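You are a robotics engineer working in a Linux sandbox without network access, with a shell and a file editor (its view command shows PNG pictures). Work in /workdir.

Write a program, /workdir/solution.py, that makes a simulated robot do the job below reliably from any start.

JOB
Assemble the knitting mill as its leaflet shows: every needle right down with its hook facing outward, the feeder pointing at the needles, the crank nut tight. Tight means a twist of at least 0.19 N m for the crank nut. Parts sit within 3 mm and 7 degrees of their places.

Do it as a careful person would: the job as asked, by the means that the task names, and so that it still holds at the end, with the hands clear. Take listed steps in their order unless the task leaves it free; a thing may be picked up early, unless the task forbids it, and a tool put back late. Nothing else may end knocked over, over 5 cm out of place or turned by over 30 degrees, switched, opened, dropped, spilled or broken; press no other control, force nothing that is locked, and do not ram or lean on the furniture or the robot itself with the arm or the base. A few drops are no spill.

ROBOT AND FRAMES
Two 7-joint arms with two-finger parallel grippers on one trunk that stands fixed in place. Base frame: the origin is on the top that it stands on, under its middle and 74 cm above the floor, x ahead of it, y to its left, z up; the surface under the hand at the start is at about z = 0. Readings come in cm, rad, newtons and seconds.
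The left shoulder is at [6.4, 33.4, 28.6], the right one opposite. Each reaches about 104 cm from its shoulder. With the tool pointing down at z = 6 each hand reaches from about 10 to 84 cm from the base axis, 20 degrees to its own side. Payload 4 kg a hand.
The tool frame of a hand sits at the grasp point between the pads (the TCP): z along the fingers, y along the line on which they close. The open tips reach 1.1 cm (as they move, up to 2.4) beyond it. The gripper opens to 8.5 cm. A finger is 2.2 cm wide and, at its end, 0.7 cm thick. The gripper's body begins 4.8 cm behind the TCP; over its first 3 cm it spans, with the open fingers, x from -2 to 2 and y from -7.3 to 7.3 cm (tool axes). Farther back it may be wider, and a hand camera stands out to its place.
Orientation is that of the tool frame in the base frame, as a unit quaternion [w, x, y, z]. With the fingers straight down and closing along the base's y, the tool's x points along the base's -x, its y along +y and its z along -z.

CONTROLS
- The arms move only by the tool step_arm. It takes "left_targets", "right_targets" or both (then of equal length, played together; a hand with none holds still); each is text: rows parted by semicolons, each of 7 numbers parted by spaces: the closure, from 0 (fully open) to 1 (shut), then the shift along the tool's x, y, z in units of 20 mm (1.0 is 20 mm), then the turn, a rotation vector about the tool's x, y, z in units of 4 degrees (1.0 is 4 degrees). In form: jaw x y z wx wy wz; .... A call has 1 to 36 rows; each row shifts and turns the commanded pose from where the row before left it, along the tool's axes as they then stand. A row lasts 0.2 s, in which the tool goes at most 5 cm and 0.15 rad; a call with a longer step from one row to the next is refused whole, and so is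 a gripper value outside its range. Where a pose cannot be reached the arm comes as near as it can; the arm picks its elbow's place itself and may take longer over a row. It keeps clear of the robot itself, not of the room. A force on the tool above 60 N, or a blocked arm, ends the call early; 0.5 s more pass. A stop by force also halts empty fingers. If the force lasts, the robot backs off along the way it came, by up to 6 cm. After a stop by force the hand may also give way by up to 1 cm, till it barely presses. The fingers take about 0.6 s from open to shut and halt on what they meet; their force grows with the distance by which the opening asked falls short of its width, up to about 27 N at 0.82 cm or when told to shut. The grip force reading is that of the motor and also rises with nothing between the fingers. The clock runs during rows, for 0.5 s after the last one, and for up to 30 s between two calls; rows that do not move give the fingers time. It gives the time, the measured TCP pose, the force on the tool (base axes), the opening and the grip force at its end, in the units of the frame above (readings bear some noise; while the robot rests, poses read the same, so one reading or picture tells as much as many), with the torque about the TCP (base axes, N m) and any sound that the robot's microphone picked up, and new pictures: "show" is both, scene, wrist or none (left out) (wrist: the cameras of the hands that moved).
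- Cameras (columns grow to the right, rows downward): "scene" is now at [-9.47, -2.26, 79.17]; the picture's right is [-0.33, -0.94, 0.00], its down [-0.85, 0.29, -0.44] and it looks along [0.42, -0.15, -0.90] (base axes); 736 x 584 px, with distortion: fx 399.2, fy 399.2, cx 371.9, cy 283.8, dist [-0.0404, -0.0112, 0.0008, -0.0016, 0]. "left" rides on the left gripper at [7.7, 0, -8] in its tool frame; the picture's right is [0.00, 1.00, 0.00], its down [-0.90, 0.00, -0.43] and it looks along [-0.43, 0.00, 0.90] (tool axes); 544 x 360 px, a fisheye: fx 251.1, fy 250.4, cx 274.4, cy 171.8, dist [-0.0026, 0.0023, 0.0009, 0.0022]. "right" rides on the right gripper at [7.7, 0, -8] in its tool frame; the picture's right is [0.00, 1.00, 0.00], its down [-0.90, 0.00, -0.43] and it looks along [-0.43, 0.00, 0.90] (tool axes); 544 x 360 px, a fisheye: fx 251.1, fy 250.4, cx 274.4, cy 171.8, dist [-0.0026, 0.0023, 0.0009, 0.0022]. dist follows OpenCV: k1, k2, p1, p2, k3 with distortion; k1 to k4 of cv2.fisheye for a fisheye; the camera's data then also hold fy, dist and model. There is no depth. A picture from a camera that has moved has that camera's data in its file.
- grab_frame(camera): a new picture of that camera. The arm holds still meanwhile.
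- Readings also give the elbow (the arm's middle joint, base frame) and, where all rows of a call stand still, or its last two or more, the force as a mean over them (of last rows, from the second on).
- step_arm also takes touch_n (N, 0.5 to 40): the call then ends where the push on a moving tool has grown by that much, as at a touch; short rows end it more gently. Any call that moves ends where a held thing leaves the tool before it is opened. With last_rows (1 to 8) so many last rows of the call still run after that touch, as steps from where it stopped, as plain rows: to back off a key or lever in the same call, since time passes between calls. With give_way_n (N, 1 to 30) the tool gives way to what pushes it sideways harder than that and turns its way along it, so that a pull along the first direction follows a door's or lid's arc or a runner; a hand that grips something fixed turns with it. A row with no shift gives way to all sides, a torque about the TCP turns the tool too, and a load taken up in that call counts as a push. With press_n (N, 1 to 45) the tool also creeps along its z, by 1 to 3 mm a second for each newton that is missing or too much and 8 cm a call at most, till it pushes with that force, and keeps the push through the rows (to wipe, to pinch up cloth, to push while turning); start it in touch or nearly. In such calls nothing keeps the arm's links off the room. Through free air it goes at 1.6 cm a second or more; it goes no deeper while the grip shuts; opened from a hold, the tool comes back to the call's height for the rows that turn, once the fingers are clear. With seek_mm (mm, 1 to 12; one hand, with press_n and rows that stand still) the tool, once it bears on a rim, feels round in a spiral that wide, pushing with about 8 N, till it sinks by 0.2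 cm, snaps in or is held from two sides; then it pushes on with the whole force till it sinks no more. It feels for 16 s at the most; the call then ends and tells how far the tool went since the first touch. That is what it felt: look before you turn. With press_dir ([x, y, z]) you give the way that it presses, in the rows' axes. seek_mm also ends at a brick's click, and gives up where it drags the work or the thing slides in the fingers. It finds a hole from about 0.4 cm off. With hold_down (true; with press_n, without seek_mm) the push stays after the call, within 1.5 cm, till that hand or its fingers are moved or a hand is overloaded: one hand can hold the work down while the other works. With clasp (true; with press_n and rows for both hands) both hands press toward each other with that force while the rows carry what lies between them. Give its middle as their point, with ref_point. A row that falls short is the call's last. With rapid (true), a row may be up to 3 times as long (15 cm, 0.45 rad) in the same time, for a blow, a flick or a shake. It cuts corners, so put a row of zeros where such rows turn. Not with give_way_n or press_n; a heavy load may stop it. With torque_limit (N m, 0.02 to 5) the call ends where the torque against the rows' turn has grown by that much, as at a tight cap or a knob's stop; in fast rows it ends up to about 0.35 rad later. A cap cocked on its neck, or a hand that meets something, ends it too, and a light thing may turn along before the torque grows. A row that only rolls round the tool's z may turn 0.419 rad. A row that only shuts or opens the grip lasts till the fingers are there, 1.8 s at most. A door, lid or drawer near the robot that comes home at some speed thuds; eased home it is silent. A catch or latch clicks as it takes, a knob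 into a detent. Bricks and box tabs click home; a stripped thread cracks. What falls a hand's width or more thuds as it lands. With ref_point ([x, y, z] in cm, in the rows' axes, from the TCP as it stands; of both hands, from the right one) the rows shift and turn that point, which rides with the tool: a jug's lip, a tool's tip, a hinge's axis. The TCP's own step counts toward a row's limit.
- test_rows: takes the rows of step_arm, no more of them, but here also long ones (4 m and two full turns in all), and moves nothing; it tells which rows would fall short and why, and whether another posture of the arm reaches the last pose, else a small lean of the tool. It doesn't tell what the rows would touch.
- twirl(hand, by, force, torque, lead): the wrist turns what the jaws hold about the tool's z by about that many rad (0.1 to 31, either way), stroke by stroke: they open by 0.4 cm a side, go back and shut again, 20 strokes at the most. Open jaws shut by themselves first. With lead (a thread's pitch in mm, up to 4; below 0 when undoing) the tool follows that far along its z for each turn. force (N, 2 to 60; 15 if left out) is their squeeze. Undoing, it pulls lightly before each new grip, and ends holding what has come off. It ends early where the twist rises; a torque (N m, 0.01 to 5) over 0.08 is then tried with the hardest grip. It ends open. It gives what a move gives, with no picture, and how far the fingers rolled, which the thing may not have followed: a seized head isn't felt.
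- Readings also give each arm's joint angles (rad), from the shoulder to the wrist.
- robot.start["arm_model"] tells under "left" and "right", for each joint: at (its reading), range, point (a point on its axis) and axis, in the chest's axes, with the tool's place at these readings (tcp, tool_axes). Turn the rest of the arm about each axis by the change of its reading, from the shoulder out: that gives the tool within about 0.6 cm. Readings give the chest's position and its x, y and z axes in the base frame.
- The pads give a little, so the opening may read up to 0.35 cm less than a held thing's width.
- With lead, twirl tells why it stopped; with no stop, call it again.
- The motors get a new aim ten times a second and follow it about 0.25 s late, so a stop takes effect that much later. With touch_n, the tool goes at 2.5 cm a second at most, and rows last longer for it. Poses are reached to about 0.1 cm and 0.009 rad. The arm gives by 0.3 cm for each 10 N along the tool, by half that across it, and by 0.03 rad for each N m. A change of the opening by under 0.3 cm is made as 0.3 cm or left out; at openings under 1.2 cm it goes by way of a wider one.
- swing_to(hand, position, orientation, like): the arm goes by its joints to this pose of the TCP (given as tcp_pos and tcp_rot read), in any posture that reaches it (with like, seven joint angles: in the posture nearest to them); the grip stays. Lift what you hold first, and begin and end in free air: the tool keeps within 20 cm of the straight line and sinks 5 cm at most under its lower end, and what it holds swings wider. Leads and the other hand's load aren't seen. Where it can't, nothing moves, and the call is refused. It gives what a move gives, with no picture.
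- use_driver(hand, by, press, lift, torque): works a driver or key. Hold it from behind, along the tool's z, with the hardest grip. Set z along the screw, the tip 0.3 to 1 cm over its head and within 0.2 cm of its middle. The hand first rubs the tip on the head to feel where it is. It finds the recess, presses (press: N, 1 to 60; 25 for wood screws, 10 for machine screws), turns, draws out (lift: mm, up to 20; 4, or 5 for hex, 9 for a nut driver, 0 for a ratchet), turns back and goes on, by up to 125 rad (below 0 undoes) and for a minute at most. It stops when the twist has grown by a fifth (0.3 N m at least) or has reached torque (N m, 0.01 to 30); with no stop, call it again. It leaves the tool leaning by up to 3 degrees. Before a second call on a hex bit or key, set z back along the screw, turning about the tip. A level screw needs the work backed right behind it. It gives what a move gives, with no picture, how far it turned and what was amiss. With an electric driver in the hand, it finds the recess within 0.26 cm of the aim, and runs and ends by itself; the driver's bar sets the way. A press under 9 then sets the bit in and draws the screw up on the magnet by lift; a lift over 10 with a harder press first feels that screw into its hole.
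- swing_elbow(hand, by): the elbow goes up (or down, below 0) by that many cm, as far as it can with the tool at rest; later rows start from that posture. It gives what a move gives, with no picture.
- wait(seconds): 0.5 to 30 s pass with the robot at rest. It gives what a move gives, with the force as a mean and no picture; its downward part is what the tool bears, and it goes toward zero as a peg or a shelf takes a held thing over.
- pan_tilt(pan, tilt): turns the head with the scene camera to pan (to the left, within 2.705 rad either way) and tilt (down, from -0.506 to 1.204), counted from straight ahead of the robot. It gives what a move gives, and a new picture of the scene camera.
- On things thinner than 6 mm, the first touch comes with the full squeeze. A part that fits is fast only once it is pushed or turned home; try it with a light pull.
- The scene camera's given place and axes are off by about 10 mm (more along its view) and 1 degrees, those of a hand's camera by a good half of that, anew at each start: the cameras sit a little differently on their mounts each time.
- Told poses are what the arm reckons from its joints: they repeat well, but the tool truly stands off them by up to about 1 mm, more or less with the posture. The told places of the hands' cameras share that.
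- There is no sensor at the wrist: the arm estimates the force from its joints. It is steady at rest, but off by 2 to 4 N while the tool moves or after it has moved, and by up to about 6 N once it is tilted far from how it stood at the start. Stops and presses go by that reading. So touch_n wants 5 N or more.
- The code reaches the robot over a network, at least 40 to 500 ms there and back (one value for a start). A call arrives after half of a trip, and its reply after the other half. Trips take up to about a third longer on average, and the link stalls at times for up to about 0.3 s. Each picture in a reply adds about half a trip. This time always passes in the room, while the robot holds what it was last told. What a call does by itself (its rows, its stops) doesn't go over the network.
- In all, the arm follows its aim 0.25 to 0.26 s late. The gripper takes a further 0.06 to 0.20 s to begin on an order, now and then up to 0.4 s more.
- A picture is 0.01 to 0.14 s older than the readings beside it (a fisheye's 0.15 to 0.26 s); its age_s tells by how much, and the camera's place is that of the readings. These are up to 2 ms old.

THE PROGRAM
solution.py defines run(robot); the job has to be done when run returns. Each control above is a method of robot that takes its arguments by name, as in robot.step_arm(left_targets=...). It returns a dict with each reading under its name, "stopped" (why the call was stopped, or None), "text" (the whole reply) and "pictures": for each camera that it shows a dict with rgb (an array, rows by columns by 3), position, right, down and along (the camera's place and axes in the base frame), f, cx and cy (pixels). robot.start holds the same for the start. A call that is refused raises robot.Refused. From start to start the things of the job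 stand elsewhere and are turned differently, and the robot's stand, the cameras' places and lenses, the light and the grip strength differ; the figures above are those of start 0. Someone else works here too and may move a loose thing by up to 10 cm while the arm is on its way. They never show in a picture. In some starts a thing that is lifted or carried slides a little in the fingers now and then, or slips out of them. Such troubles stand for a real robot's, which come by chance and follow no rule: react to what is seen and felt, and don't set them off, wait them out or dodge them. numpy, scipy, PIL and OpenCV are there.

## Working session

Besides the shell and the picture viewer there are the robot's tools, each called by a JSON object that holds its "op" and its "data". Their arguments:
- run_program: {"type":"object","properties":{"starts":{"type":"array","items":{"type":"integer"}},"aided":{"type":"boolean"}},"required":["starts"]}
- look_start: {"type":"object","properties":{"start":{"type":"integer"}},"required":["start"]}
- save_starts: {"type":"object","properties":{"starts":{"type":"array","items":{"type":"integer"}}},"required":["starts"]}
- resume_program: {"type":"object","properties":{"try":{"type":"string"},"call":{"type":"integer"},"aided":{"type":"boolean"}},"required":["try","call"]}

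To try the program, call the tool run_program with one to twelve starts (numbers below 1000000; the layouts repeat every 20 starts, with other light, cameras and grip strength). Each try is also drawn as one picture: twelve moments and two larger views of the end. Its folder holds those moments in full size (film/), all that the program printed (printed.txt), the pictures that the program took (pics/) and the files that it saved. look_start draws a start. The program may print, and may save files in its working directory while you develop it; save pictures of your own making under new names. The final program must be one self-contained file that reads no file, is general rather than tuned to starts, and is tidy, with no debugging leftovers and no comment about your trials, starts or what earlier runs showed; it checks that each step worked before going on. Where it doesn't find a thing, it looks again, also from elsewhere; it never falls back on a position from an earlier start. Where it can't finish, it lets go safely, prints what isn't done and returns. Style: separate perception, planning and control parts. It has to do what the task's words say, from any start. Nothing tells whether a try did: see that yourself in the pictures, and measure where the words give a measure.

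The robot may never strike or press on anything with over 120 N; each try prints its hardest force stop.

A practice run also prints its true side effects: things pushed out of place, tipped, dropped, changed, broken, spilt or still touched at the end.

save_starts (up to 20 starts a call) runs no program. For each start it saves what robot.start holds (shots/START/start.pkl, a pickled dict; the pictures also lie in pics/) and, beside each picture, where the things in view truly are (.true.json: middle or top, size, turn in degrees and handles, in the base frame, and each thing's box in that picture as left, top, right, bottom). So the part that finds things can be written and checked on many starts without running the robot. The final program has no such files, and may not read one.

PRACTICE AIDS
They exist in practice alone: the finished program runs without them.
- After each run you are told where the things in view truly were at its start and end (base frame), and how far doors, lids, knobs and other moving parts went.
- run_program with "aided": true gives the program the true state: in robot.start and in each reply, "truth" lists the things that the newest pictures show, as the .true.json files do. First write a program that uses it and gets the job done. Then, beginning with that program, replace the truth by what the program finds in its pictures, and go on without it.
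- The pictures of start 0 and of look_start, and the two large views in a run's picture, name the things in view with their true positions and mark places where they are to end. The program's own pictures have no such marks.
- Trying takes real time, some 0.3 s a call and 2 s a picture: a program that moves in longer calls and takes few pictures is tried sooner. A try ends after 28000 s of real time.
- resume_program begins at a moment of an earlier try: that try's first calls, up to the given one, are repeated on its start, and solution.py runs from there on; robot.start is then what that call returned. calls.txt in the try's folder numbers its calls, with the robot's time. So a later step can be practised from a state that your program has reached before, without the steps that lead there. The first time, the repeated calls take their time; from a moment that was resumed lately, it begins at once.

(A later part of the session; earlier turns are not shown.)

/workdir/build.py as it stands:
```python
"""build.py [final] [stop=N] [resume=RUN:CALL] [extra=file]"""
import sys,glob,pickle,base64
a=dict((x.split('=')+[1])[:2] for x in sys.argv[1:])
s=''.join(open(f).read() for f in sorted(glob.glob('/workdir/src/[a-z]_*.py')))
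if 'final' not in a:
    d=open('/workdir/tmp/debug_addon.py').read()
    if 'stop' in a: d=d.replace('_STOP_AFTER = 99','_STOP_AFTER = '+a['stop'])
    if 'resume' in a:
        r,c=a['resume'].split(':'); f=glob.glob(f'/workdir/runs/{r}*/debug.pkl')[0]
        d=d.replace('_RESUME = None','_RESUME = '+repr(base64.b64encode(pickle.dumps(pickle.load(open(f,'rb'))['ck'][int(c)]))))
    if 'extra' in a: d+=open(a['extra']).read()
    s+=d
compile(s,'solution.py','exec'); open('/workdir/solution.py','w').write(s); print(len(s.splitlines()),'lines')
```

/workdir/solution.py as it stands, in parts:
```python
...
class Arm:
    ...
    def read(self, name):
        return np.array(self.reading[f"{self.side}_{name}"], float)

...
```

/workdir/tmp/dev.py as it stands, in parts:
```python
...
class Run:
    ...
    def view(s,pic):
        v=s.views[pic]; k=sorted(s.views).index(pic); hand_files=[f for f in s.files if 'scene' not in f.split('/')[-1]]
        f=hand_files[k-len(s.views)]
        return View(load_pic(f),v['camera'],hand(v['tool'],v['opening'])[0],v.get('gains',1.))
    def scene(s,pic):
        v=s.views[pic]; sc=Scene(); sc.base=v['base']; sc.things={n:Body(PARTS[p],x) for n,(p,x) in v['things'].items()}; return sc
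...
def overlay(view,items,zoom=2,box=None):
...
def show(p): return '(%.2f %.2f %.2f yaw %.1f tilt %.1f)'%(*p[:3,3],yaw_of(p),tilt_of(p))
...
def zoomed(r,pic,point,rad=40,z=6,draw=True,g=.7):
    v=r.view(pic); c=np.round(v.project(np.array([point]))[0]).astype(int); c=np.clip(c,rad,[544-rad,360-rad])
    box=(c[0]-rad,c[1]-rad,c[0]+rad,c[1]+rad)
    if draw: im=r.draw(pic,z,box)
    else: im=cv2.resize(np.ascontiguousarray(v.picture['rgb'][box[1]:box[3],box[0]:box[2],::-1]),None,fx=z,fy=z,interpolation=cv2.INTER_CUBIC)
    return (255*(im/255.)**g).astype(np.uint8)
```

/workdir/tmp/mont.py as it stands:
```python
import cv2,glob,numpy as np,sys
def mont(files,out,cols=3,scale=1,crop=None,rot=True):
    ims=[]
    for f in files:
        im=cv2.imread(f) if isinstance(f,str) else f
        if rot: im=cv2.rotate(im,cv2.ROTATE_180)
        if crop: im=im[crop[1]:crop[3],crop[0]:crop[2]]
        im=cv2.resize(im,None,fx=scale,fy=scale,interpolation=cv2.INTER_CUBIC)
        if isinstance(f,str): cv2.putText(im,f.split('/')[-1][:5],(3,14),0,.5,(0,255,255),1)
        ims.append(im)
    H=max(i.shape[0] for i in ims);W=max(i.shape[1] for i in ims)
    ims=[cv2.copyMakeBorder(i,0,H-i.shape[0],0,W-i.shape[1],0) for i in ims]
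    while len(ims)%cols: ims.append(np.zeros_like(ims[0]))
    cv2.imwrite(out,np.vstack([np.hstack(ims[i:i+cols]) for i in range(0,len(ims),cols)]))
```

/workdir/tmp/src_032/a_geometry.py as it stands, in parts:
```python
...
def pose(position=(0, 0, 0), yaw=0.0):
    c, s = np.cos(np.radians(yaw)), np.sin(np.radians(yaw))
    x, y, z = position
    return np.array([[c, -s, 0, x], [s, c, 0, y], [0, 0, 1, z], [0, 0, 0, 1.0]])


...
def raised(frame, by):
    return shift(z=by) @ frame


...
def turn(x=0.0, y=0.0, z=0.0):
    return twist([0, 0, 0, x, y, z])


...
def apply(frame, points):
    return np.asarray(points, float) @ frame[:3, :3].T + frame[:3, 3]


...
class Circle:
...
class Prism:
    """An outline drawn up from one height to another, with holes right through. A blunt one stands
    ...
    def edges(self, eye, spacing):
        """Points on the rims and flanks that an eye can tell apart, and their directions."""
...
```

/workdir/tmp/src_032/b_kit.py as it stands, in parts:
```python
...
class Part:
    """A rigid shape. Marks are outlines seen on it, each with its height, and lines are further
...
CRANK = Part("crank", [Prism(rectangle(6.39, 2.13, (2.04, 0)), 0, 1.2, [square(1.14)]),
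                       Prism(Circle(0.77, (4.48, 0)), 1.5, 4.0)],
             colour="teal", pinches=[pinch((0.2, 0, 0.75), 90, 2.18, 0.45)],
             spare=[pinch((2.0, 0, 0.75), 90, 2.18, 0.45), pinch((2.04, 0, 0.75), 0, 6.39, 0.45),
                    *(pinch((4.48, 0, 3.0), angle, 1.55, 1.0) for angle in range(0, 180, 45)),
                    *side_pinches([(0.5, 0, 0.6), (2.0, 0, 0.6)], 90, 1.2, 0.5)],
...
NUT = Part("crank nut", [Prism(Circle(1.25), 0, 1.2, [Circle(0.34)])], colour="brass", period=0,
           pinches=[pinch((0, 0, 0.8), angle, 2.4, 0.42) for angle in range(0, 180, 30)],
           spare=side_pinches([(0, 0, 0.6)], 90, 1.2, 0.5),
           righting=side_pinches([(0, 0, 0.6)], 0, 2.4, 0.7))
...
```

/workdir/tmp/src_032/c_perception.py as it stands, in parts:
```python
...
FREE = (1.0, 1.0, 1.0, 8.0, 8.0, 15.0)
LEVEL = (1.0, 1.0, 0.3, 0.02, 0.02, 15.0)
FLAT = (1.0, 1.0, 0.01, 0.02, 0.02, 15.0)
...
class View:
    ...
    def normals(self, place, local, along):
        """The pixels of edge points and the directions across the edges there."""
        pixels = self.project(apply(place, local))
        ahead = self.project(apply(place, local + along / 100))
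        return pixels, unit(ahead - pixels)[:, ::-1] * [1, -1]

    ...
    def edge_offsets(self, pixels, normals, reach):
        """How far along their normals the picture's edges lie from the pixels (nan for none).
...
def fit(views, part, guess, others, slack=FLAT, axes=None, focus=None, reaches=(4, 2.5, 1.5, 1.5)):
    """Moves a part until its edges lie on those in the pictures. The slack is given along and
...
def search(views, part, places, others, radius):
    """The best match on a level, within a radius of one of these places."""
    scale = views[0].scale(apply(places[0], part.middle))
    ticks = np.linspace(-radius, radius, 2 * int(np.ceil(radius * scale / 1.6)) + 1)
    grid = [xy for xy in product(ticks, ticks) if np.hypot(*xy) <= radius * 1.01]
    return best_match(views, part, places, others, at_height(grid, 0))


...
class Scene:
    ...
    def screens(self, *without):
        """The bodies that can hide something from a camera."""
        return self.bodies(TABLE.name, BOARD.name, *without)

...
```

```bash
cd /workdir && for k in nut crank feeder mast; do echo == $k; OMP_NUM_THREADS=1 timeout 280 python tmp/t57.py $k 0 16; done 2>&1 | cut -c1-120
```

```text
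== nut
0 L0 (-3,-31,4) room0.7: r:w1.2/0>board90 r:w2.4/15>board40 r:w2.4/3>seat0 5s
1 L1 (15,-28,2) room4.0: r:w2.4/15>board40 r:w2.4/3>seat0 2s
2 L2 (-2,-9,6) room-0.0: FAIL 4s
3 L3 (-4,-10,6) room-0.0: l:w1.2/0>board90 l:w2.4/15>board40 r:w2.4/3>seat0 6s
4 L4 (13,-17,2) room2.9: r:w2.4/15>board40 r:w2.4/3>seat0 2s
5 L5 (11,-18,2) room1.3: l:w2.4/15>board40 l:w2.4/17>board0 l:w2.4/10>board0 l:w2.4/0>seat0 5s
6 L6 (-1,-22,4) room0.1: FAIL 5s
7 L7 (13,-10,2) room3.6: r:w2.4/15>board40 r:w2.4/3>seat0 1s
8 L8 (16,-23,2) room4.0: r:w2.4/15>board40 r:w2.4/3>seat0 3s
9 L9 (9,-6,2) room0.1: FAIL 3s
10 L10 (-5,-9,6) room-0.0: l:w2.4/15>board40 r:w2.4/3>seat0 2s
11 L11 (3,-15,6) room-0.0: r:w2.4/15>board40 r:w2.4/3>seat0 3s
12 L12 (15,-27,2) room4.0: r:w2.4/15>board40 r:w2.4/3>seat0 4s
13 L13 (11,-30,2) room4.0: r:w2.4/15>board40 r:w2.4/3>seat0 2s
14 L14 (3,-26,4) room0.4: FAIL 4s
15 L15 (11,-22,2) room4.0: l:w2.4/15>board40 r:w2.4/3>seat0 2s
== crank
0 L0 (-6,-12,5) room0.0: r:w6.39/25>board30 r:w2.18/1>seat0 2s
1 L1 (4,-31,4) room-0.0: r:w6.39/15>board30 r:w2.18/1>seat0 1s
2 L2 (6,-12,5) room0.0: l:w6.39/15>board30 l:w2.18/1>seat0 2s
3 L3 (-4,-10,5) room0.0: l:w1.2/15>board90 l:w6.39/15>board30 l:w2.18/10>seat0 4s
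4 L4 (13,-17,2) room1.1: l:w6.39/25>board30 l:w2.18/1>seat0 2s
5 L5 (11,-18,2) room1.8: l:w6.39/15>board30 l:w2.18/1>seat0 2s
6 L6 (16,-14,2) room1.7: l:w6.39/15>board30 l:w2.18/1>seat0 2s
7 L7 (13,-10,2) room1.6: r:w6.39/15>board30 r:w2.18/1>seat0 1s
8 L8 (16,-23,2) room1.7: r:w6.39/15>board30 r:w2.18/1>seat0 2s
9 L9 (10,-23,2) room1.7: r:w6.39/0>board90 r:w6.39/15>board30 r:w2.18/1>seat0 5s
10 L10 (-5,-9,5) room-0.0: l:w6.39/15>board30 l:w2.18/10>seat0 1s
11 L11 (15,-15,2) room1.9: r:w6.39/15>board30 r:w2.18/1>seat0 2s
12 L12 (13,-8,2) room0.4: r:w1.2/25>board90 r:w6.39/15>board30 r:w2.18/1>seat0 6s
13 L13 (15,-17,2) room2.2: l:w6.39/15>board30 l:w2.18/1>seat0 2s
14 L14 (-1,-12,5) room0.0: l:w6.39/15>board30 l:w2.18/1>seat0 2s
15 L15 (12,-16,2) room1.2: r:w6.39/25>board30 r:w2.18/1>seat0 2s
== feeder
0 L0 (12,16,2) room3.2: l:w4.23/15>board40 l:w2.18/3>seat0 1s
1 L1 (15,-4,2) room3.1: l:w4.23/15>board40 l:w4.23/27>board0 r:w2.18/0>seat0 3s
2 L2 (7,17,2) room3.6: l:w1.2/0>board90 l:w4.23/15>board40 l:w2.18/3>seat0 5s
3 L3 (10,-5,2) room0.4: l:w1.2/25>board90 l:w4.23/35>board40 l:w2.18/3>seat0 5s
4 L4 (4,17,2) room2.9: l:w4.23/15>board40 l:w2.18/3>seat0 1s
5 L5 (11,5,2) room0.7: FAIL 4s
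6 L6 (16,8,2) room2.1: l:w4.23/15>board40 l:w2.18/30>seat0 1s
7 L7 (14,12,2) room2.8: l:w4.23/15>board40 l:w2.18/3>seat0 1s
8 L8 (16,0,2) room0.9: l:w4.23/15>board40 l:w2.18/10>seat0 1s
9 L9 (9,16,2) room1.6: l:w4.23/15>board40 l:w2.18/3>seat0 2s
10 L10 (-3,14,2) room0.5: l:w4.23/45>board90 l:w4.23/15>board40 l:w2.18/3>seat0 5s
11 L11 (-4,16,2) room2.2: l:w4.23/15>board40 l:w2.18/3>seat0 1s
12 L12 (15,-3,2) room2.9: l:w4.23/15>board40 r:w2.18/3>seat0 1s
13 L13 (13,13,2) room2.0: l:w4.23/15>board40 l:w4.23/27>board0 r:w2.18/0>seat0 3s
14 L14 (-6,9,5) room0.0: r:w4.23/25>board40 r:w2.18/3>seat0 2s
15 L15 (12,1,2) room0.7: FAIL 4s
== mast
0 L0 (12,16,2) room1.9: l:w1.2/0>board90 l:w1.2/45>board0 l:w1.2/0>seat0 4s
1 L1 (4,18,2) room3.8: l:w1.2/0>board90 l:w1.2/45>board0 l:w1.2/0>seat0 4s
2 L2 (-1,15,2) room0.0: l:w1.2/45>board0 l:w1.2/10>seat0 1s
3 L3 (-6,8,5) room-0.0: l:w1.2/45>board0 l:w1.2/0>seat0 1s
4 L4 (4,18,2) room2.7: l:w1.2/45>board0 r:w1.2/0>seat0 1s
5 L5 (11,9,2) room0.3: l:w1.2/45>board0 l:w1.2/10>seat0 1s
6 L6 (16,11,2) room2.5: l:w1.2/0>board90 l:w1.2/45>board0 l:w1.2/10>seat0 3s
7 L7 (14,14,2) room3.6: l:w1.2/45>board0 l:w1.2/10>seat0 1s
8 L8 (16,6,2) room0.3: l:w1.2/0>board90 l:w1.2/45>board0 l:w1.2/0>seat0 3s
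9 L9 (9,16,2) room2.8: l:w1.2/0>board90 l:w1.2/45>board0 l:w1.2/0>seat0 3s
10 L10 (2,17,2) room0.8: l:w1.2/0>board90 l:w1.2/45>board0 l:w1.2/10>seat0 4s
11 L11 (-4,17,2) room0.7: l:w1.2/45>board0 l:w1.2/0>seat0 1s
12 L12 (14,15,2) room2.4: l:w1.2/0>board90 l:w1.2/45>board0 l:w1.2/10>seat0 4s
13 L13 (13,15,2) room3.6: l:w1.2/0>board90 l:w1.2/45>board0 l:w1.2/20>seat0 3s
14 L14 (15,5,2) room0.3: l:w1.2/0>board90 l:w1.2/45>board0 l:w1.2/0>seat0 3s
15 L15 (3,18,2) room0.8: l:w1.2/0>board90 l:w1.2/45>board0 l:w1.2/10>seat0 3s
```

```bash
cd /workdir && W=170 ./lg 028_start187 | grep -E "SETBACK|CHECKPOINT|plan" | head -40; W=170 ./lg 028_start182 | grep -E "SETBACK|CHECKPOINT recover" | head
```

```text
23 == CHECKPOINT step 0 cam ring
23 plan cam ring left w1.0 lean0 at [40.2 23.0 4.5] cam[.0 1.0] to base [0 0] seat-60 3.2s
44 == CHECKPOINT step 1 cyl
44 plan cyl left w1.97 lean0 at [27.5 20.6 6.7] cam[-.7 -.7] to base [0 0] seat-90 1.7s
67 == CHECKPOINT step 2 crank
67 plan crank right w2.18 lean0 at [46.1 -19.9 3.8] cam[-.0 1.0] to base [0 -13] seat180
76 SETBACK the crank slipped out of the fingers
76 == CHECKPOINT recover
78 == CHECKPOINT step 2 crank
80 plan crank right w2.18 lean10 at [46.0 -19.2 4.0] cam[-.0 1.0] to base [0 -13] seat180
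99 == CHECKPOINT step 3 crank nut
99 plan crank nut right w2.4 lean0 at [43.6 -33.8 3.9] cam[-.0 1.0] to crank [0 0] seat-150
108 SETBACK the crank nut slipped out of the fingers
108 == CHECKPOINT recover
110 == CHECKPOINT step 3 crank nut
112 SETBACK neither hand can take the crank nut
112 == CHECKPOINT recover
112 == CHECKPOINT step 3 crank nut
112 SETBACK neither hand can take the crank nut
112 == CHECKPOINT recover
112 == CHECKPOINT step 3 crank nut
112 SETBACK neither hand can take the crank nut
86 SETBACK the crank nut is not where it was
86 == CHECKPOINT recover
191 SETBACK the needle slipped out of the fingers
191 == CHECKPOINT recover
203 SETBACK the fingers did not close on the needle
203 == CHECKPOINT recover
211 SETBACK the needle 5 is not where it was
211 == CHECKPOINT recover
219 SETBACK the needle 5 is not where it was
```

```bash
cd /workdir && W=170 ./lg 028_start182 191 196; python build.py resume=028_start187:110 stop=4 && python -c "import ast;ast.parse(open('solution.py').read())"
```

```text
191 SETBACK the needle slipped out of the fingers
191 == CHECKPOINT recover
192 == CHECKPOINT step 8 needle
195 find p47 needle rack q0.96 n160 (28.32 -24.90 1.13 y0.8 t0.0)  1.2s
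195 plan needle 5 right w0.6 lean10 at [26.1 -24.7 8.6] cam[.0 -1.0] to cyl [4 -2] seat-30
2245 lines
```

{"op": "resume_program", "data": {"try": "runs/028_start187", "call": 110}}

```text
start 187: the program ran to its end; ended at 479 s after 94 calls; force stops 0; side effects: none; picture: runs/033_start187/film.png
truly, at the start (base frame, cm): cam ring middle [46.4, 23.0, 2.4], turned 74.0 degrees; needle cylinder middle [24.0, 23.7, 3.9], turned 77.0 degrees; mill needle middle [21.5, -29.9, 5.0], turned -90.0 degrees; mill needle middle [21.5, -34.9, 5.0], turned -90.0 degrees; mill needle middle [21.5, -39.9, 5.0], turned -90.0 degrees; mill needle middle [26.0, -29.9, 5.0], turned -90.0 degrees; mill needle middle [26.0, -34.9, 5.0], turned -90.0 degrees; mill needle middle [26.0, -39.9, 5.0], turned -90.0 degrees; mill needle middle [30.5, -29.9, 5.0], turned -90.0 degrees; mill needle middle [30.5, -34.9, 5.0], turned -90.0 degrees; mill needle middle [30.5, -39.9, 5.0], turned -90.0 degrees; mill needle middle [35.0, -29.9, 5.0], turned -90.0 degrees; mill needle middle [35.0, -34.9, 5.0], turned -90.0 degrees; mill needle middle [35.0, -39.9, 5.0], turned -90.0 degrees; feeder mast middle [46.0, -3.4, 6.0], turned -90.0 degrees; yarn feeder middle [48.2, -9.0, 1.7], turned 161.0 degrees
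truly, at the end (base frame, cm): cam ring middle [32.1, -6.4, 5.6], turned 15.0 degrees; needle cylinder middle [32.1, -6.4, 7.7], turned 0.0 degrees; mill needle middle [21.5, -29.9, 5.0], turned -90.0 degrees; mill needle middle [21.5, -34.9, 5.0], turned -90.0 degrees; mill needle middle [21.5, -39.9, 5.0], turned -90.0 degrees; mill needle middle [26.0, -29.9, 5.0], turned -90.0 degrees; mill needle middle [26.0, -34.9, 5.0], turned -90.0 degrees; mill needle middle [26.0, -39.9, 5.0], turned -90.0 degrees; mill needle middle [30.5, -29.9, 5.0], turned -90.0 degrees; mill needle middle [30.5, -34.9, 5.0], turned -90.0 degrees; mill needle middle [30.5, -39.9, 5.0], turned -90.0 degrees; mill needle middle [35.0, -29.9, 5.0], turned -90.0 degrees; mill needle middle [35.0, -34.9, 5.0], turned -90.0 degrees; mill needle middle [35.0, -39.9, 5.0], turned -90.0 degrees; feeder mast middle [46.0, -3.4, 6.0], turned -90.0 degrees; yarn feeder middle [48.2, -9.0, 1.7], turned 161.0 degrees
Trying again: the crank nut is not where it was.
Trying again: neither hand can take the crank nut.
Trying again: neither hand can take the crank nut.
Trying again: neither hand can take the crank nut.
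Trying again: neither hand can take the crank nut.
Stopped because neither hand can take the crank nut. Not done: fit 1 x crank nut, fit 12 x needle, fit 1 x feeder mast, fit 1 x yarn feeder, tighten the crank nut.
 204  478.7 END wall 268s cpu 81s fitted 3 setbacks 6
```

```bash
cd /workdir && W=190 ./lg 033 | head -70
```

```text
110 == CHECKPOINT step 3 crank nut
117 find_strays p27 crank nut [39.8 -21.9 2.3]up[-.0 1.0 -.0]x[.0 1.0] [40.0 -30.3 2.3]up[-.0 1.0 -.0]x[.3 -1.0] 9s
123 confirm p30 crank nut  0s
129 confirm p33 crank nut [39.8 -30.3 2.3]up[-.0 1.0 -.0]x[.3 -1.0] 0s
129 plan crank nut right w2.4 lean0 at [39.8 -30.3 4.0] cam[1.0 .3] to board [12 -24] seat-0/90 3.9s
132 refit p36 crank nut q0.53 n59 (40.35 -30.10 2.30 y-72.4 t90.0) d[-.03 .03 0 0 0 -.12]
132 find p36 crank nut q0.58 n59 (40.52 -30.11 2.23 y-81.5 t90.0)  2.2s
132 find p36 crank nut q0.58 n59 (39.33 -30.29 2.23 y-81.5 t90.0)  2.2s
132 find p36 crank nut q0.45 n51 (40.02 -30.22 1.36 y0.0 t0.0)  2.2s
132 find p36 crank nut q0.41 n56 (39.02 -22.59 2.37 y5.0 t90.0)  2.2s
132 find p36 crank nut q0.41 n56 (39.13 -23.79 2.39 y4.8 t90.0)  2.2s
132 refit p36 crank nut q0.58 n59 (40.55 -30.09 2.30 y-82.1 t90.0) d[.04 .02 .07 0 0 -.62]
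132 refit p36 crank nut q0.58 n59 (39.37 -30.25 2.30 y-82.1 t90.0) d[.04 .03 .07 0 0 -.61]
132 refit p36 crank nut q0.54 n50 (39.95 -30.28 1.10 y0.0 t0.0) d[-.08 -.06 -.27 0 0 0]
135 refit p37 crank nut q0.47 n86 (40.84 -30.04 2.71 y-71.7 t100.4) d[.29 .05 .40 .36 -10.52 8.32]
135 find p37 crank nut q0.38 n80 (39.39 -30.45 2.34 y-72.6 t90.0)  3.8s
135 find p37 crank nut q0.38 n80 (38.25 -30.81 2.34 y-72.6 t90.0)  3.8s
135 find p37 crank nut q0.33 n81 (40.23 -30.06 2.08 y-63.2 t90.0)  3.8s
135 find p37 crank nut q0.33 n81 (39.16 -30.60 2.08 y-63.2 t90.0)  3.8s
135 find p37 crank nut q0.32 n60 (38.80 -22.54 2.41 y-152.6 t90.0)  3.8s
135 refit p37 crank nut q0.37 n78 (39.36 -30.45 2.30 y-72.6 t90.0) d[-.03 -.01 -.03 0 0 .01]
135 refit p37 crank nut q0.37 n78 (38.22 -30.81 2.30 y-72.6 t90.0) d[-.03 -.01 -.03 0 0 .01]
135 refit p37 crank nut q0.39 n80 (40.21 -30.12 2.03 y-67.0 t95.0) d[-.03 -.05 -.06 2.66 -4.30 -3.17]
136 plan crank nut right w2.4 lean5 at [40.4 -30.1 4.6] cam[1.0 .3] to board [12 -24] seat-0/90 4.5s
138 refit p38 crank nut q0.56 n50 (40.26 -30.21 1.80 y-67.6 t99.3) d[-.58 -.17 -.91 -.37 1.00 4.11]
138 find p38 crank nut q0.47 n59 (39.35 -30.32 2.23 y99.4 t90.0)  2.7s
138 find p38 crank nut q0.47 n59 (40.54 -30.12 2.23 y99.4 t90.0)  2.7s
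138 find p38 crank nut q0.50 n42 (39.11 -22.15 2.25 y-1.3 t90.0)  2.7s
138 find p38 crank nut q0.50 n42 (39.09 -23.35 2.25 y-1.3 t90.0)  2.7s
138 find p38 crank nut q0.46 n52 (40.13 -30.21 1.46 y0.3 t0.0)  2.7s
138 find p38 crank nut q0.37 n57 (38.42 -30.98 2.32 y-169.7 t90.0)  2.7s
138 find p38 crank nut q0.37 n57 (38.21 -29.80 2.32 y-169.7 t90.0)  2.7s
138 refit p38 crank nut q0.54 n59 (39.23 -30.46 2.30 y106.7 t90.0) d[-.12 -.14 .08 0 0 7.34]
138 refit p38 crank nut q0.54 n59 (40.38 -30.11 2.30 y106.7 t90.0) d[-.15 .01 .08 0 0 7.35]
138 refit p38 crank nut q0.58 n24 (39.00 -21.79 2.30 y5.7 t90.0) d[-.12 .36 .05 0 0 7.00]
138 plan crank nut right w2.4 lean6 at [39.9 -30.3 3.7] cam[.9 .3] to board [12 -24] seat-0/90 3.9s
140 refit p39 crank nut q0.59 n58 (40.20 -30.27 1.65 y-68.5 t98.9) d[-.06 -.06 -.15 -.21 .29 -.98]
140 find p39 crank nut q0.51 n55 (40.16 -30.14 1.61 y-.1 t0.0)  2.8s
140 find p39 crank nut q0.47 n49 (39.30 -22.20 2.41 y-.4 t90.0)  2.8s
140 find p39 crank nut q0.47 n49 (39.29 -23.40 2.40 y-.5 t90.0)  2.8s
140 find p39 crank nut q0.44 n57 (39.09 -30.47 1.86 y101.9 t90.0)  2.8s
140 find p39 crank nut q0.44 n57 (40.26 -30.22 1.86 y101.8 t90.0)  2.8s
140 find p39 crank nut q0.45 n49 (39.28 -23.40 2.41 y179.4 t90.0)  2.8s
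140 find p39 crank nut q0.45 n49 (39.30 -22.20 2.40 y179.4 t90.0)  2.8s
140 refit p39 crank nut q0.58 n48 (40.10 -30.20 1.78 y-.2 t6.8) d[-.05 -.06 .17 -3.70 5.70 -.16]
140 refit p39 crank nut q0.44 n25 (38.98 -21.74 2.30 y5.9 t90.0) d[-.32 .46 -.10 0 0 6.26]
140 refit p39 crank nut q0.44 n25 (39.10 -22.94 2.30 y5.9 t90.0) d[-.19 .46 -.10 0 0 6.38]
143 refit p40 crank nut q0.38 n78 (40.35 -30.18 2.18 y-70.4 t96.6) d[.15 .09 .53 -.36 2.30 -1.47]
143 find p40 crank nut q0.38 n77 (39.02 -30.65 .96 y0.0 t0.0)  2.1s
143 find p40 crank nut q0.36 n78 (39.18 -30.60 2.12 y-66.6 t90.0)  2.1s
143 find p40 crank nut q0.36 n78 (38.08 -31.07 2.12 y-66.6 t90.0)  2.1s
143 refit p40 crank nut q0.35 n77 (39.17 -30.59 1.10 y0.1 t0.0) d[.15 .06 .14 0 0 .06]
143 refit p40 crank nut q0.35 n78 (39.37 -30.49 2.30 y-69.3 t90.0) d[.19 .11 .18 0 0 -2.70]
143 refit p40 crank nut q0.35 n78 (38.25 -30.92 2.30 y-69.3 t90.0) d[.17 .16 .18 0 0 -2.69]
143 SETBACK the crank nut is not where it was
143 == CHECKPOINT recover
144 == CHECKPOINT step 3 crank nut
151 find_strays p41 crank nut [39.0 -23.2 2.3]up[.0 1.0 -.1]x[1.0 .0] [39.9 -30.2 2.3]up[-.0 1.0 -.0]x[-.3 1.0] 10s
157 confirm p44 crank nut [38.9 -22.6 2.0]up[-.0 1.0 -.2]x[1.0 .0] 0s
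157 SETBACK neither hand can take the crank nut
157 == CHECKPOINT recover
158 == CHECKPOINT step 3 crank nut
164 confirm p47 crank nut  0s
170 find_strays p50 crank nut [39.9 -30.2 2.2]up[.0 1.0 .1]x[.3 -1.0] [38.9 -22.4 2.3]up[.0 1.0 -.1]x[-1.0 .1] 9s
176 confirm p53 crank nut  0s
182 confirm p56 crank nut [37.9 -21.9 2.3]up[.0 1.0 -.0]x[-1.0 .1] 0s
182 SETBACK neither hand can take the crank nut
182 == CHECKPOINT recover
183 == CHECKPOINT step 3 crank nut
189 confirm p59 crank nut [37.1 -21.8 1.9]up[.0 1.0 .2]x[-1.0 -.0] 0s
```

```bash
cd /workdir/tmp && cat > t59.py <<'EOF'
from dev import *
r=Run('033')
P=np.array([39.9,-30.2,2.0])
ims=[zoomed(r,p,P,36,5,False,.8) for p in (27,33,34,35,36,37)]
cv2.imwrite('v049.png',np.vstack([np.hstack(ims[:3]),np.hstack(ims[3:])]))
EOF
python t59.py
```

```text
(no output)
```

View /workdir/tmp/v049.png

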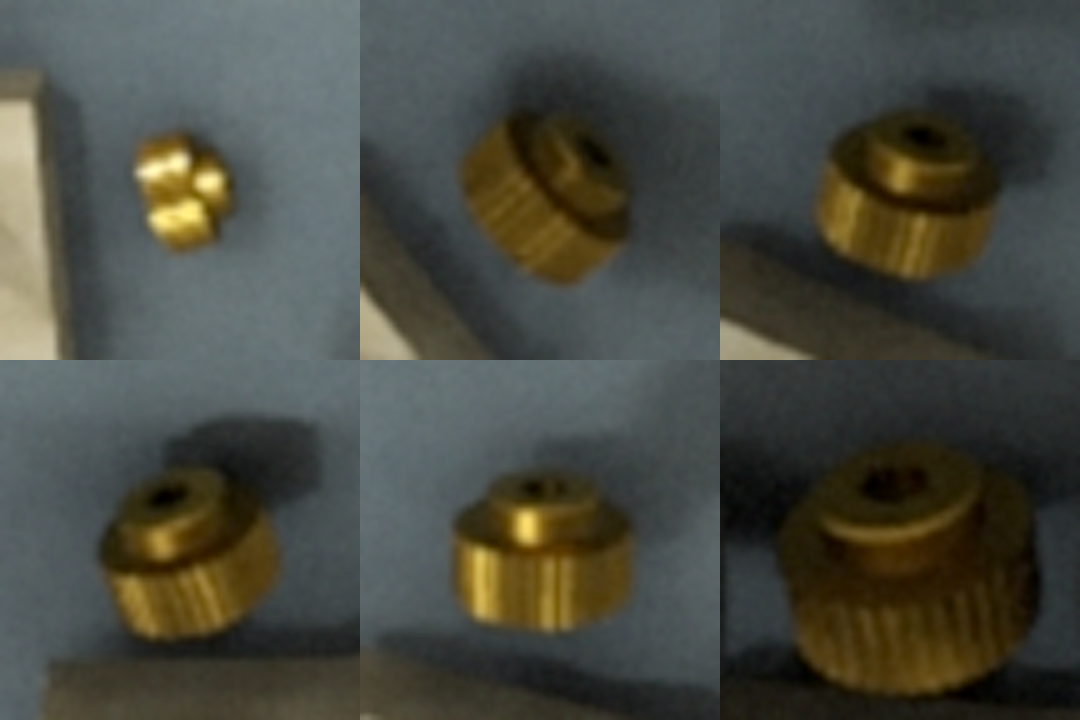

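```bash
cd /workdir/tmp && cat > t60.py <<'EOF'
from dev import *
r=Run('033')
V=[r.view(p) for p in (33,34,35,36,37,38,40)]
sc=r.scene(33); others=sc.screens(NUT.name)
def mk(R,h,rb,hb,rh): return Part('n',[Prism(Circle(R),hb,hb+h,[Circle(rh)]),Prism(Circle(rb),0,hb,[Circle(rh)])],period=0)
x=np.array([1.22,1.0,.72,.5,.33])
best=None
for yaw in (10,20,-160,-170):
  for dx in (-.5,0,.5):
    p=mk(*x); g=pose((39.9+dx,-30.2,2.3),yaw)@turn(y=90)@pose(-p.middle)
    g,_=search(V,p,[g],others,1.0); f=fit(V,p,g,others,FREE)
    if best is None or f.quality>best.quality: best=f
print(best.quality,best.count,show(best.place))
place=best.place
def cost(x,place):
    p=mk(*x); f=fit(V,p,place,others,FREE,reaches=(2,1.5)); o=[]
    for v in V:
        l,a=v.edges(p,f.place,others); px,n=v.normals(f.place,l,a); o.append(v.edge_offsets(px,n,2.5))
    o=np.nan_to_num(np.concatenate(o),nan=2.5); return np.mean(np.log(1+(o/.6)**2)),f
c,f=cost(x,place)
for st in (.08,.04,.02,.01):
  for rep in range(2):
    for i in range(5):
        for s in (1,-1):
            while True:
                y=x.copy(); y[i]+=s*st; c2,f2=cost(y,f.place)
                if c2<c: x,c,f=y,c2,f2
                else: break
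  print(x,round(c,3),round(f.quality,2),show(f.place),apply(f.place,mk(*x).middle))
p=mk(*x)
ims=[overlay(v,[(p,f.place,others)],5,360) for v in V[:6]]
cv2.imwrite('v050.png',np.vstack([np.hstack(ims[:3]),np.hstack(ims[3:])]))
EOF
python t60.py
```

```text
0.6464646464646465 594 (40.93 -29.98 2.47 yaw -152.9 tilt 91.3)
[1.22 1.   0.72 0.5  0.33] 1.054 0.62 (40.92 -29.95 2.47 yaw -153.6 tilt 91.4) [ 40.21 -30.18   2.45]
[1.22 1.   0.72 0.5  0.33] 1.044 0.63 (40.93 -29.95 2.48 yaw -153.4 tilt 91.5) [ 40.21 -30.18   2.46]
[1.26 0.98 0.76 0.5  0.35] 1.004 0.65 (40.89 -29.97 2.39 yaw -153.8 tilt 90.0) [ 40.18 -30.18   2.39]
[1.26 0.98 0.75 0.5  0.34] 0.999 0.66 (40.89 -29.96 2.40 yaw -153.9 tilt 90.2) [ 40.18 -30.18   2.4 ]
```

View /workdir/tmp/v050.png

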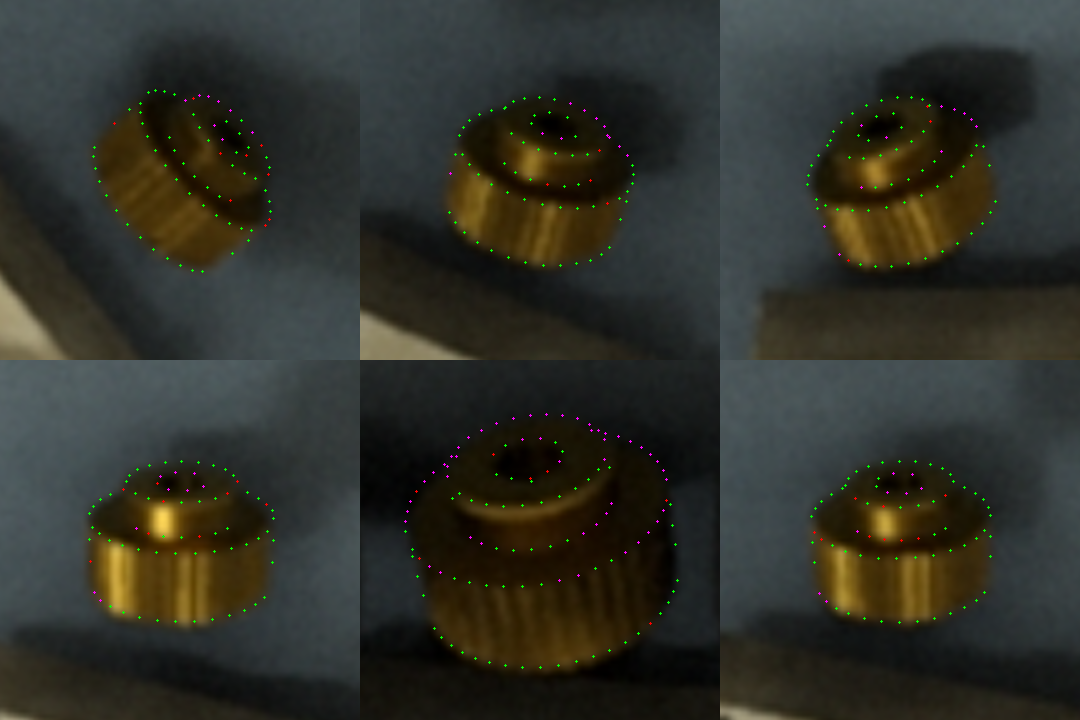

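```bash
cd /workdir/tmp && cat > t61.py <<'EOF'
from dev import *
ims=[]
for run in ('028_start184','028_start190'):
    r=Run(run)
    fs=[f for f in r.fits if f['kind']!='view' and f['part']=='crank nut' and f['pic']>8]
    pics=sorted({f['pic'] for f in fs})[:4]
    for p in pics:
        f=[f for f in fs if f['pic']==p][-1]; print(run,p,f['kind'],round(f['q'],2),show(f['place']))
        ims.append(zoomed(r,p,apply(f['place'],NUT.middle),45,3,False,.7))
cv2.imwrite('v051.png',np.vstack([np.hstack(ims[:4]),np.hstack(ims[4:])]))
EOF
python t61.py
```

```text
028_start184 9 find 1.0 (42.57 -22.03 1.09 yaw 0.0 tilt 0.0)
028_start184 22 refit 0.9 (42.32 -21.38 1.11 yaw -0.0 tilt 0.0)
028_start184 23 refit 0.75 (42.36 -21.33 1.11 yaw 0.0 tilt 0.0)
028_start184 24 held 0.9 (25.73 -7.11 8.94 yaw 60.4 tilt 0.9)
028_start190 23 refit 0.9 (46.76 -18.24 1.10 yaw 0.0 tilt 0.0)
028_start190 24 refit 0.88 (46.83 -18.30 1.11 yaw 0.0 tilt 0.0)
028_start190 25 held 0.85 (32.00 -4.18 8.99 yaw 30.0 tilt 0.7)
028_start190 26 fit 0.78 (32.00 -4.27 7.08 yaw 29.4 tilt 0.5)
```

View /workdir/tmp/v051.png

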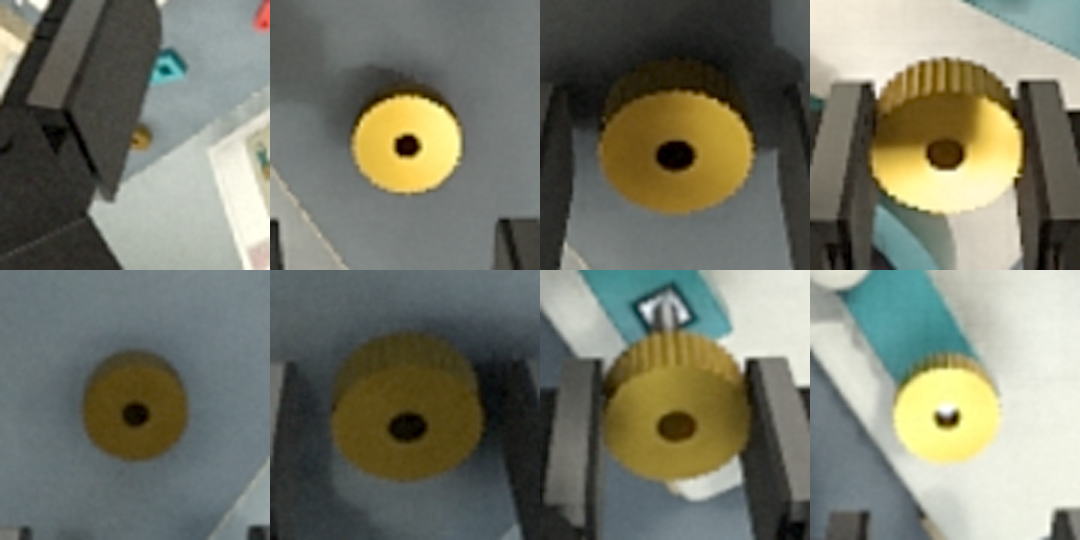

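```bash
cd /workdir/tmp && cat > t62.py <<'EOF'
from dev import *
N2=Part('n',[Prism(Circle(1.25),.5,1.5,[Circle(.34)]),Prism(Circle(.75),0,.5,[Circle(.34)])],period=0)
for d in sorted(glob.glob('/workdir/runs/02[28]_*')):
    run=d.split('/')[-1]; r=Run(run)
    fs=[f for f in r.fits if f['kind']=='refit' and f['part']=='crank nut' and f['pic']>8]
    pics=sorted({f['pic'] for f in fs})[-2:]
    if len(pics)<2: continue
    V=[r.view(p) for p in pics]; sc=r.scene(pics[-1]); o=sc.screens(NUT.name); g=[f for f in fs if f['pic']==pics[-1]][0]
    out=[]
    for dz in (0,-.3):
        p,_=search(V,N2,[raised(g['place'],dz)],o,.5); f=fit(V,N2,p,o,LEVEL); out.append(f)
    f=max(out,key=merit); old=fit(V,NUT,g['place'],o,FLAT)
    s=f'{run} old q{old.quality:.2f} new q{f.quality:.2f} z{f.place[2,3]:.2f} dxy{(f.place-g["place"])[:2,3]}'
    h=[f for f in r.fits if f['kind']=='fit' and f['part']=='crank nut']
    if h:
        v=r.view(h[0]['pic']); sc=r.scene(h[0]['pic']); k=max((fit([v],N2,raised(h[0]['place'],dz),sc.screens(NUT.name),(0.05,0.05,.5,2,2,3)) for dz in (0,-.3,-.5)),key=merit)
        s+=f' on stud: old q{h[0]["q"]:.2f} {h[0]["place"][2,3]-sc[CRANK.name].place[2,3]:.2f} new q{k.quality:.2f} {k.place[2,3]-sc[CRANK.name].place[2,3]:.2f}'
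    print(s)
EOF
python t62.py; cd ..; W=150 ./lg 028_start190 84 125 all | grep -E "press|twirl|held|plan"
```

```text
022_start160 old q0.58 new q0.64 z1.03 dxy[-0.01 -0.19] on stud: old q0.73 2.12 new q0.76 1.79
022_start161 old q0.56 new q0.66 z0.99 dxy[ 0.   -0.15] on stud: old q0.91 1.76 new q1.00 1.45
022_start164 old q0.77 new q0.85 z1.00 dxy[-0.01  0.16] on stud: old q0.80 1.90 new q0.93 1.59
022_start166 old q0.55 new q0.69 z1.04 dxy[ 0.09 -0.18] on stud: old q0.89 1.87 new q0.96 1.59
022_start168 old q0.54 new q0.68 z1.03 dxy[ 0.  -0.2] on stud: old q0.89 1.84 new q0.88 1.59
022_start169 old q0.65 new q0.77 z0.97 dxy[ 0.06 -0.12] on stud: old q0.89 1.86 new q0.96 1.57
022_start171 old q0.64 new q0.79 z1.03 dxy[-0.02  0.22] on stud: old q0.80 1.85 new q0.96 1.51
028_start182 old q0.69 new q0.86 z1.00 dxy[0.08 0.16] on stud: old q0.81 1.93 new q0.96 1.62
028_start184 old q0.76 new q0.78 z0.99 dxy[-0.07 -0.12] on stud: old q0.87 1.95 new q0.94 1.66
028_start187 old q0.61 new q0.75 z1.08 dxy[0.01 0.25]
028_start190 old q0.70 new q0.84 z1.05 dxy[-0.14  0.17] on stud: old q0.78 1.93 new q0.96 1.62
97 held p25 crank nut q0.85 n61 (32.00 -4.18 8.99 y30.0 t0.7) d[-.01 .05 .01 .06 -.80 0]
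99 . step_ r {'press_n': 10} [31.82 -4.20 10.63] F[-2 -1 9] op2.48  
100 . step_ r {'press_n': 10, 'seek_mm': 3} [32.09 -4.38 9.74] F[1 2 2] op2.48 stopped in row 4 (right hand): it sank and bears again, or is held fro 
107 . twirl r {'by': 9, 'torque': .3} [31.94 -4.24 9.03] F[-1 1 -0] op3.72  ['fingers rolled: 9.006']
109 . twirl r {'by': 9, 'torque': .3} [31.96 -4.25 8.96] F[-1 0 -0] op3.72  ['fingers rolled: 9.006']
111 . twirl r {'by': 9, 'torque': .3} [31.91 -4.25 8.90] F[0 0 -0] op3.72  ['fingers rolled: 9.006']
113 . twirl r {'by': 9, 'torque': .3} [31.92 -4.29 9.05] F[-2 -0 0] op3.76  ['fingers rolled: 9.006']
115 . twirl r {'by': 9, 'torque': .3} [31.96 -4.26 9.03] F[1 0 -0] op3.76 the twist at the wrist rose to the torque asked for ['fingers rolled: 1.728'
116 plan needle 1 right w0.6 lean20 at [21.5 -24.4 8.7] cam[.0 .9] to cyl [-4 2] seat150
```

```bash
cd /workdir && for f in runs/0{19,2[0-8]}*/log.txt; do grep -B3 "slipped out" $f | grep -vE "SETBACK|^--" | awk -v f=$(basename $(dirname $f)) '{print f, $1,$4,$5,$6,$7,$8,$9,$10}' | cut -c1-70 | paste - - - | sed -E 's/\t0[0-9]+_start[0-9]+/ |/g'; grep -h "slipped out" $f | awk '{print "    ",$5,$6}'; done 2>/dev/null | cut -c1-200
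```

```text
019_start141 87 step_ r [41.18 -21.47 7.91] F[0 2 | 88 step_ r [41.16 -21.45 15.08] F[1 -1 | 89 swing r [33.10 -12.70 15.06] F[-2 1
     crank nut
021_start123 72 step_ r [46.06 -10.09 3.81] F[2 -1 | 73 step_ r [46.09 -10.16 7.88] F[1 -1 | 74 swing r [45.00 -9.81 8.01] F[1 -3
     crank slipped
022_start160 30 step_ l [35.85 17.19 4.50] F[-0 1 | 31 step_ l [35.79 17.18 6.53] F[-0 1 | 32 step_ l [35.74 10.81 6.56] F[-2 1
     cam ring
022_start161 98 p26 crank nut q0.73 n75 (41.18 -21.43 | 99 step_ r [41.16 -21.58 3.88] F[-1 1 | 100 step_ r [41.10 -21.59 5.93] F[-1 0
     crank nut
022_start166 87 p23 crank nut q0.71 n77 (46.73 -16.50 | 88 step_ r [46.70 -16.62 3.93] F[0 -0 | 89 step_ r [46.76 -16.64 5.97] F[1 -0
     crank nut
028_start182 189 step_ r [25.98 -24.67 8.61] F[-2 -1 | 190 step_ r [25.91 -24.63 23.67] F[-2 0 | 191 swing r [30.87 -17.36 24.48] F[-2 -0
     needle slipped
028_start187 74 p19 crank q0.68 n100 (46.02 -19.88 1.10 | 75 step_ r [45.97 -20.08 3.82] F[2 0 | 76 step_ r [46.02 -20.13 7.86] F[0 1
028_start187 106 step_ r [43.44 -33.54 3.89] F[1 1 | 107 step_ r [43.50 -33.53 5.92] F[1 0 | 108 step_ r [41.79 -29.73 7.46] F[1 1
     crank slipped
     crank nut
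```

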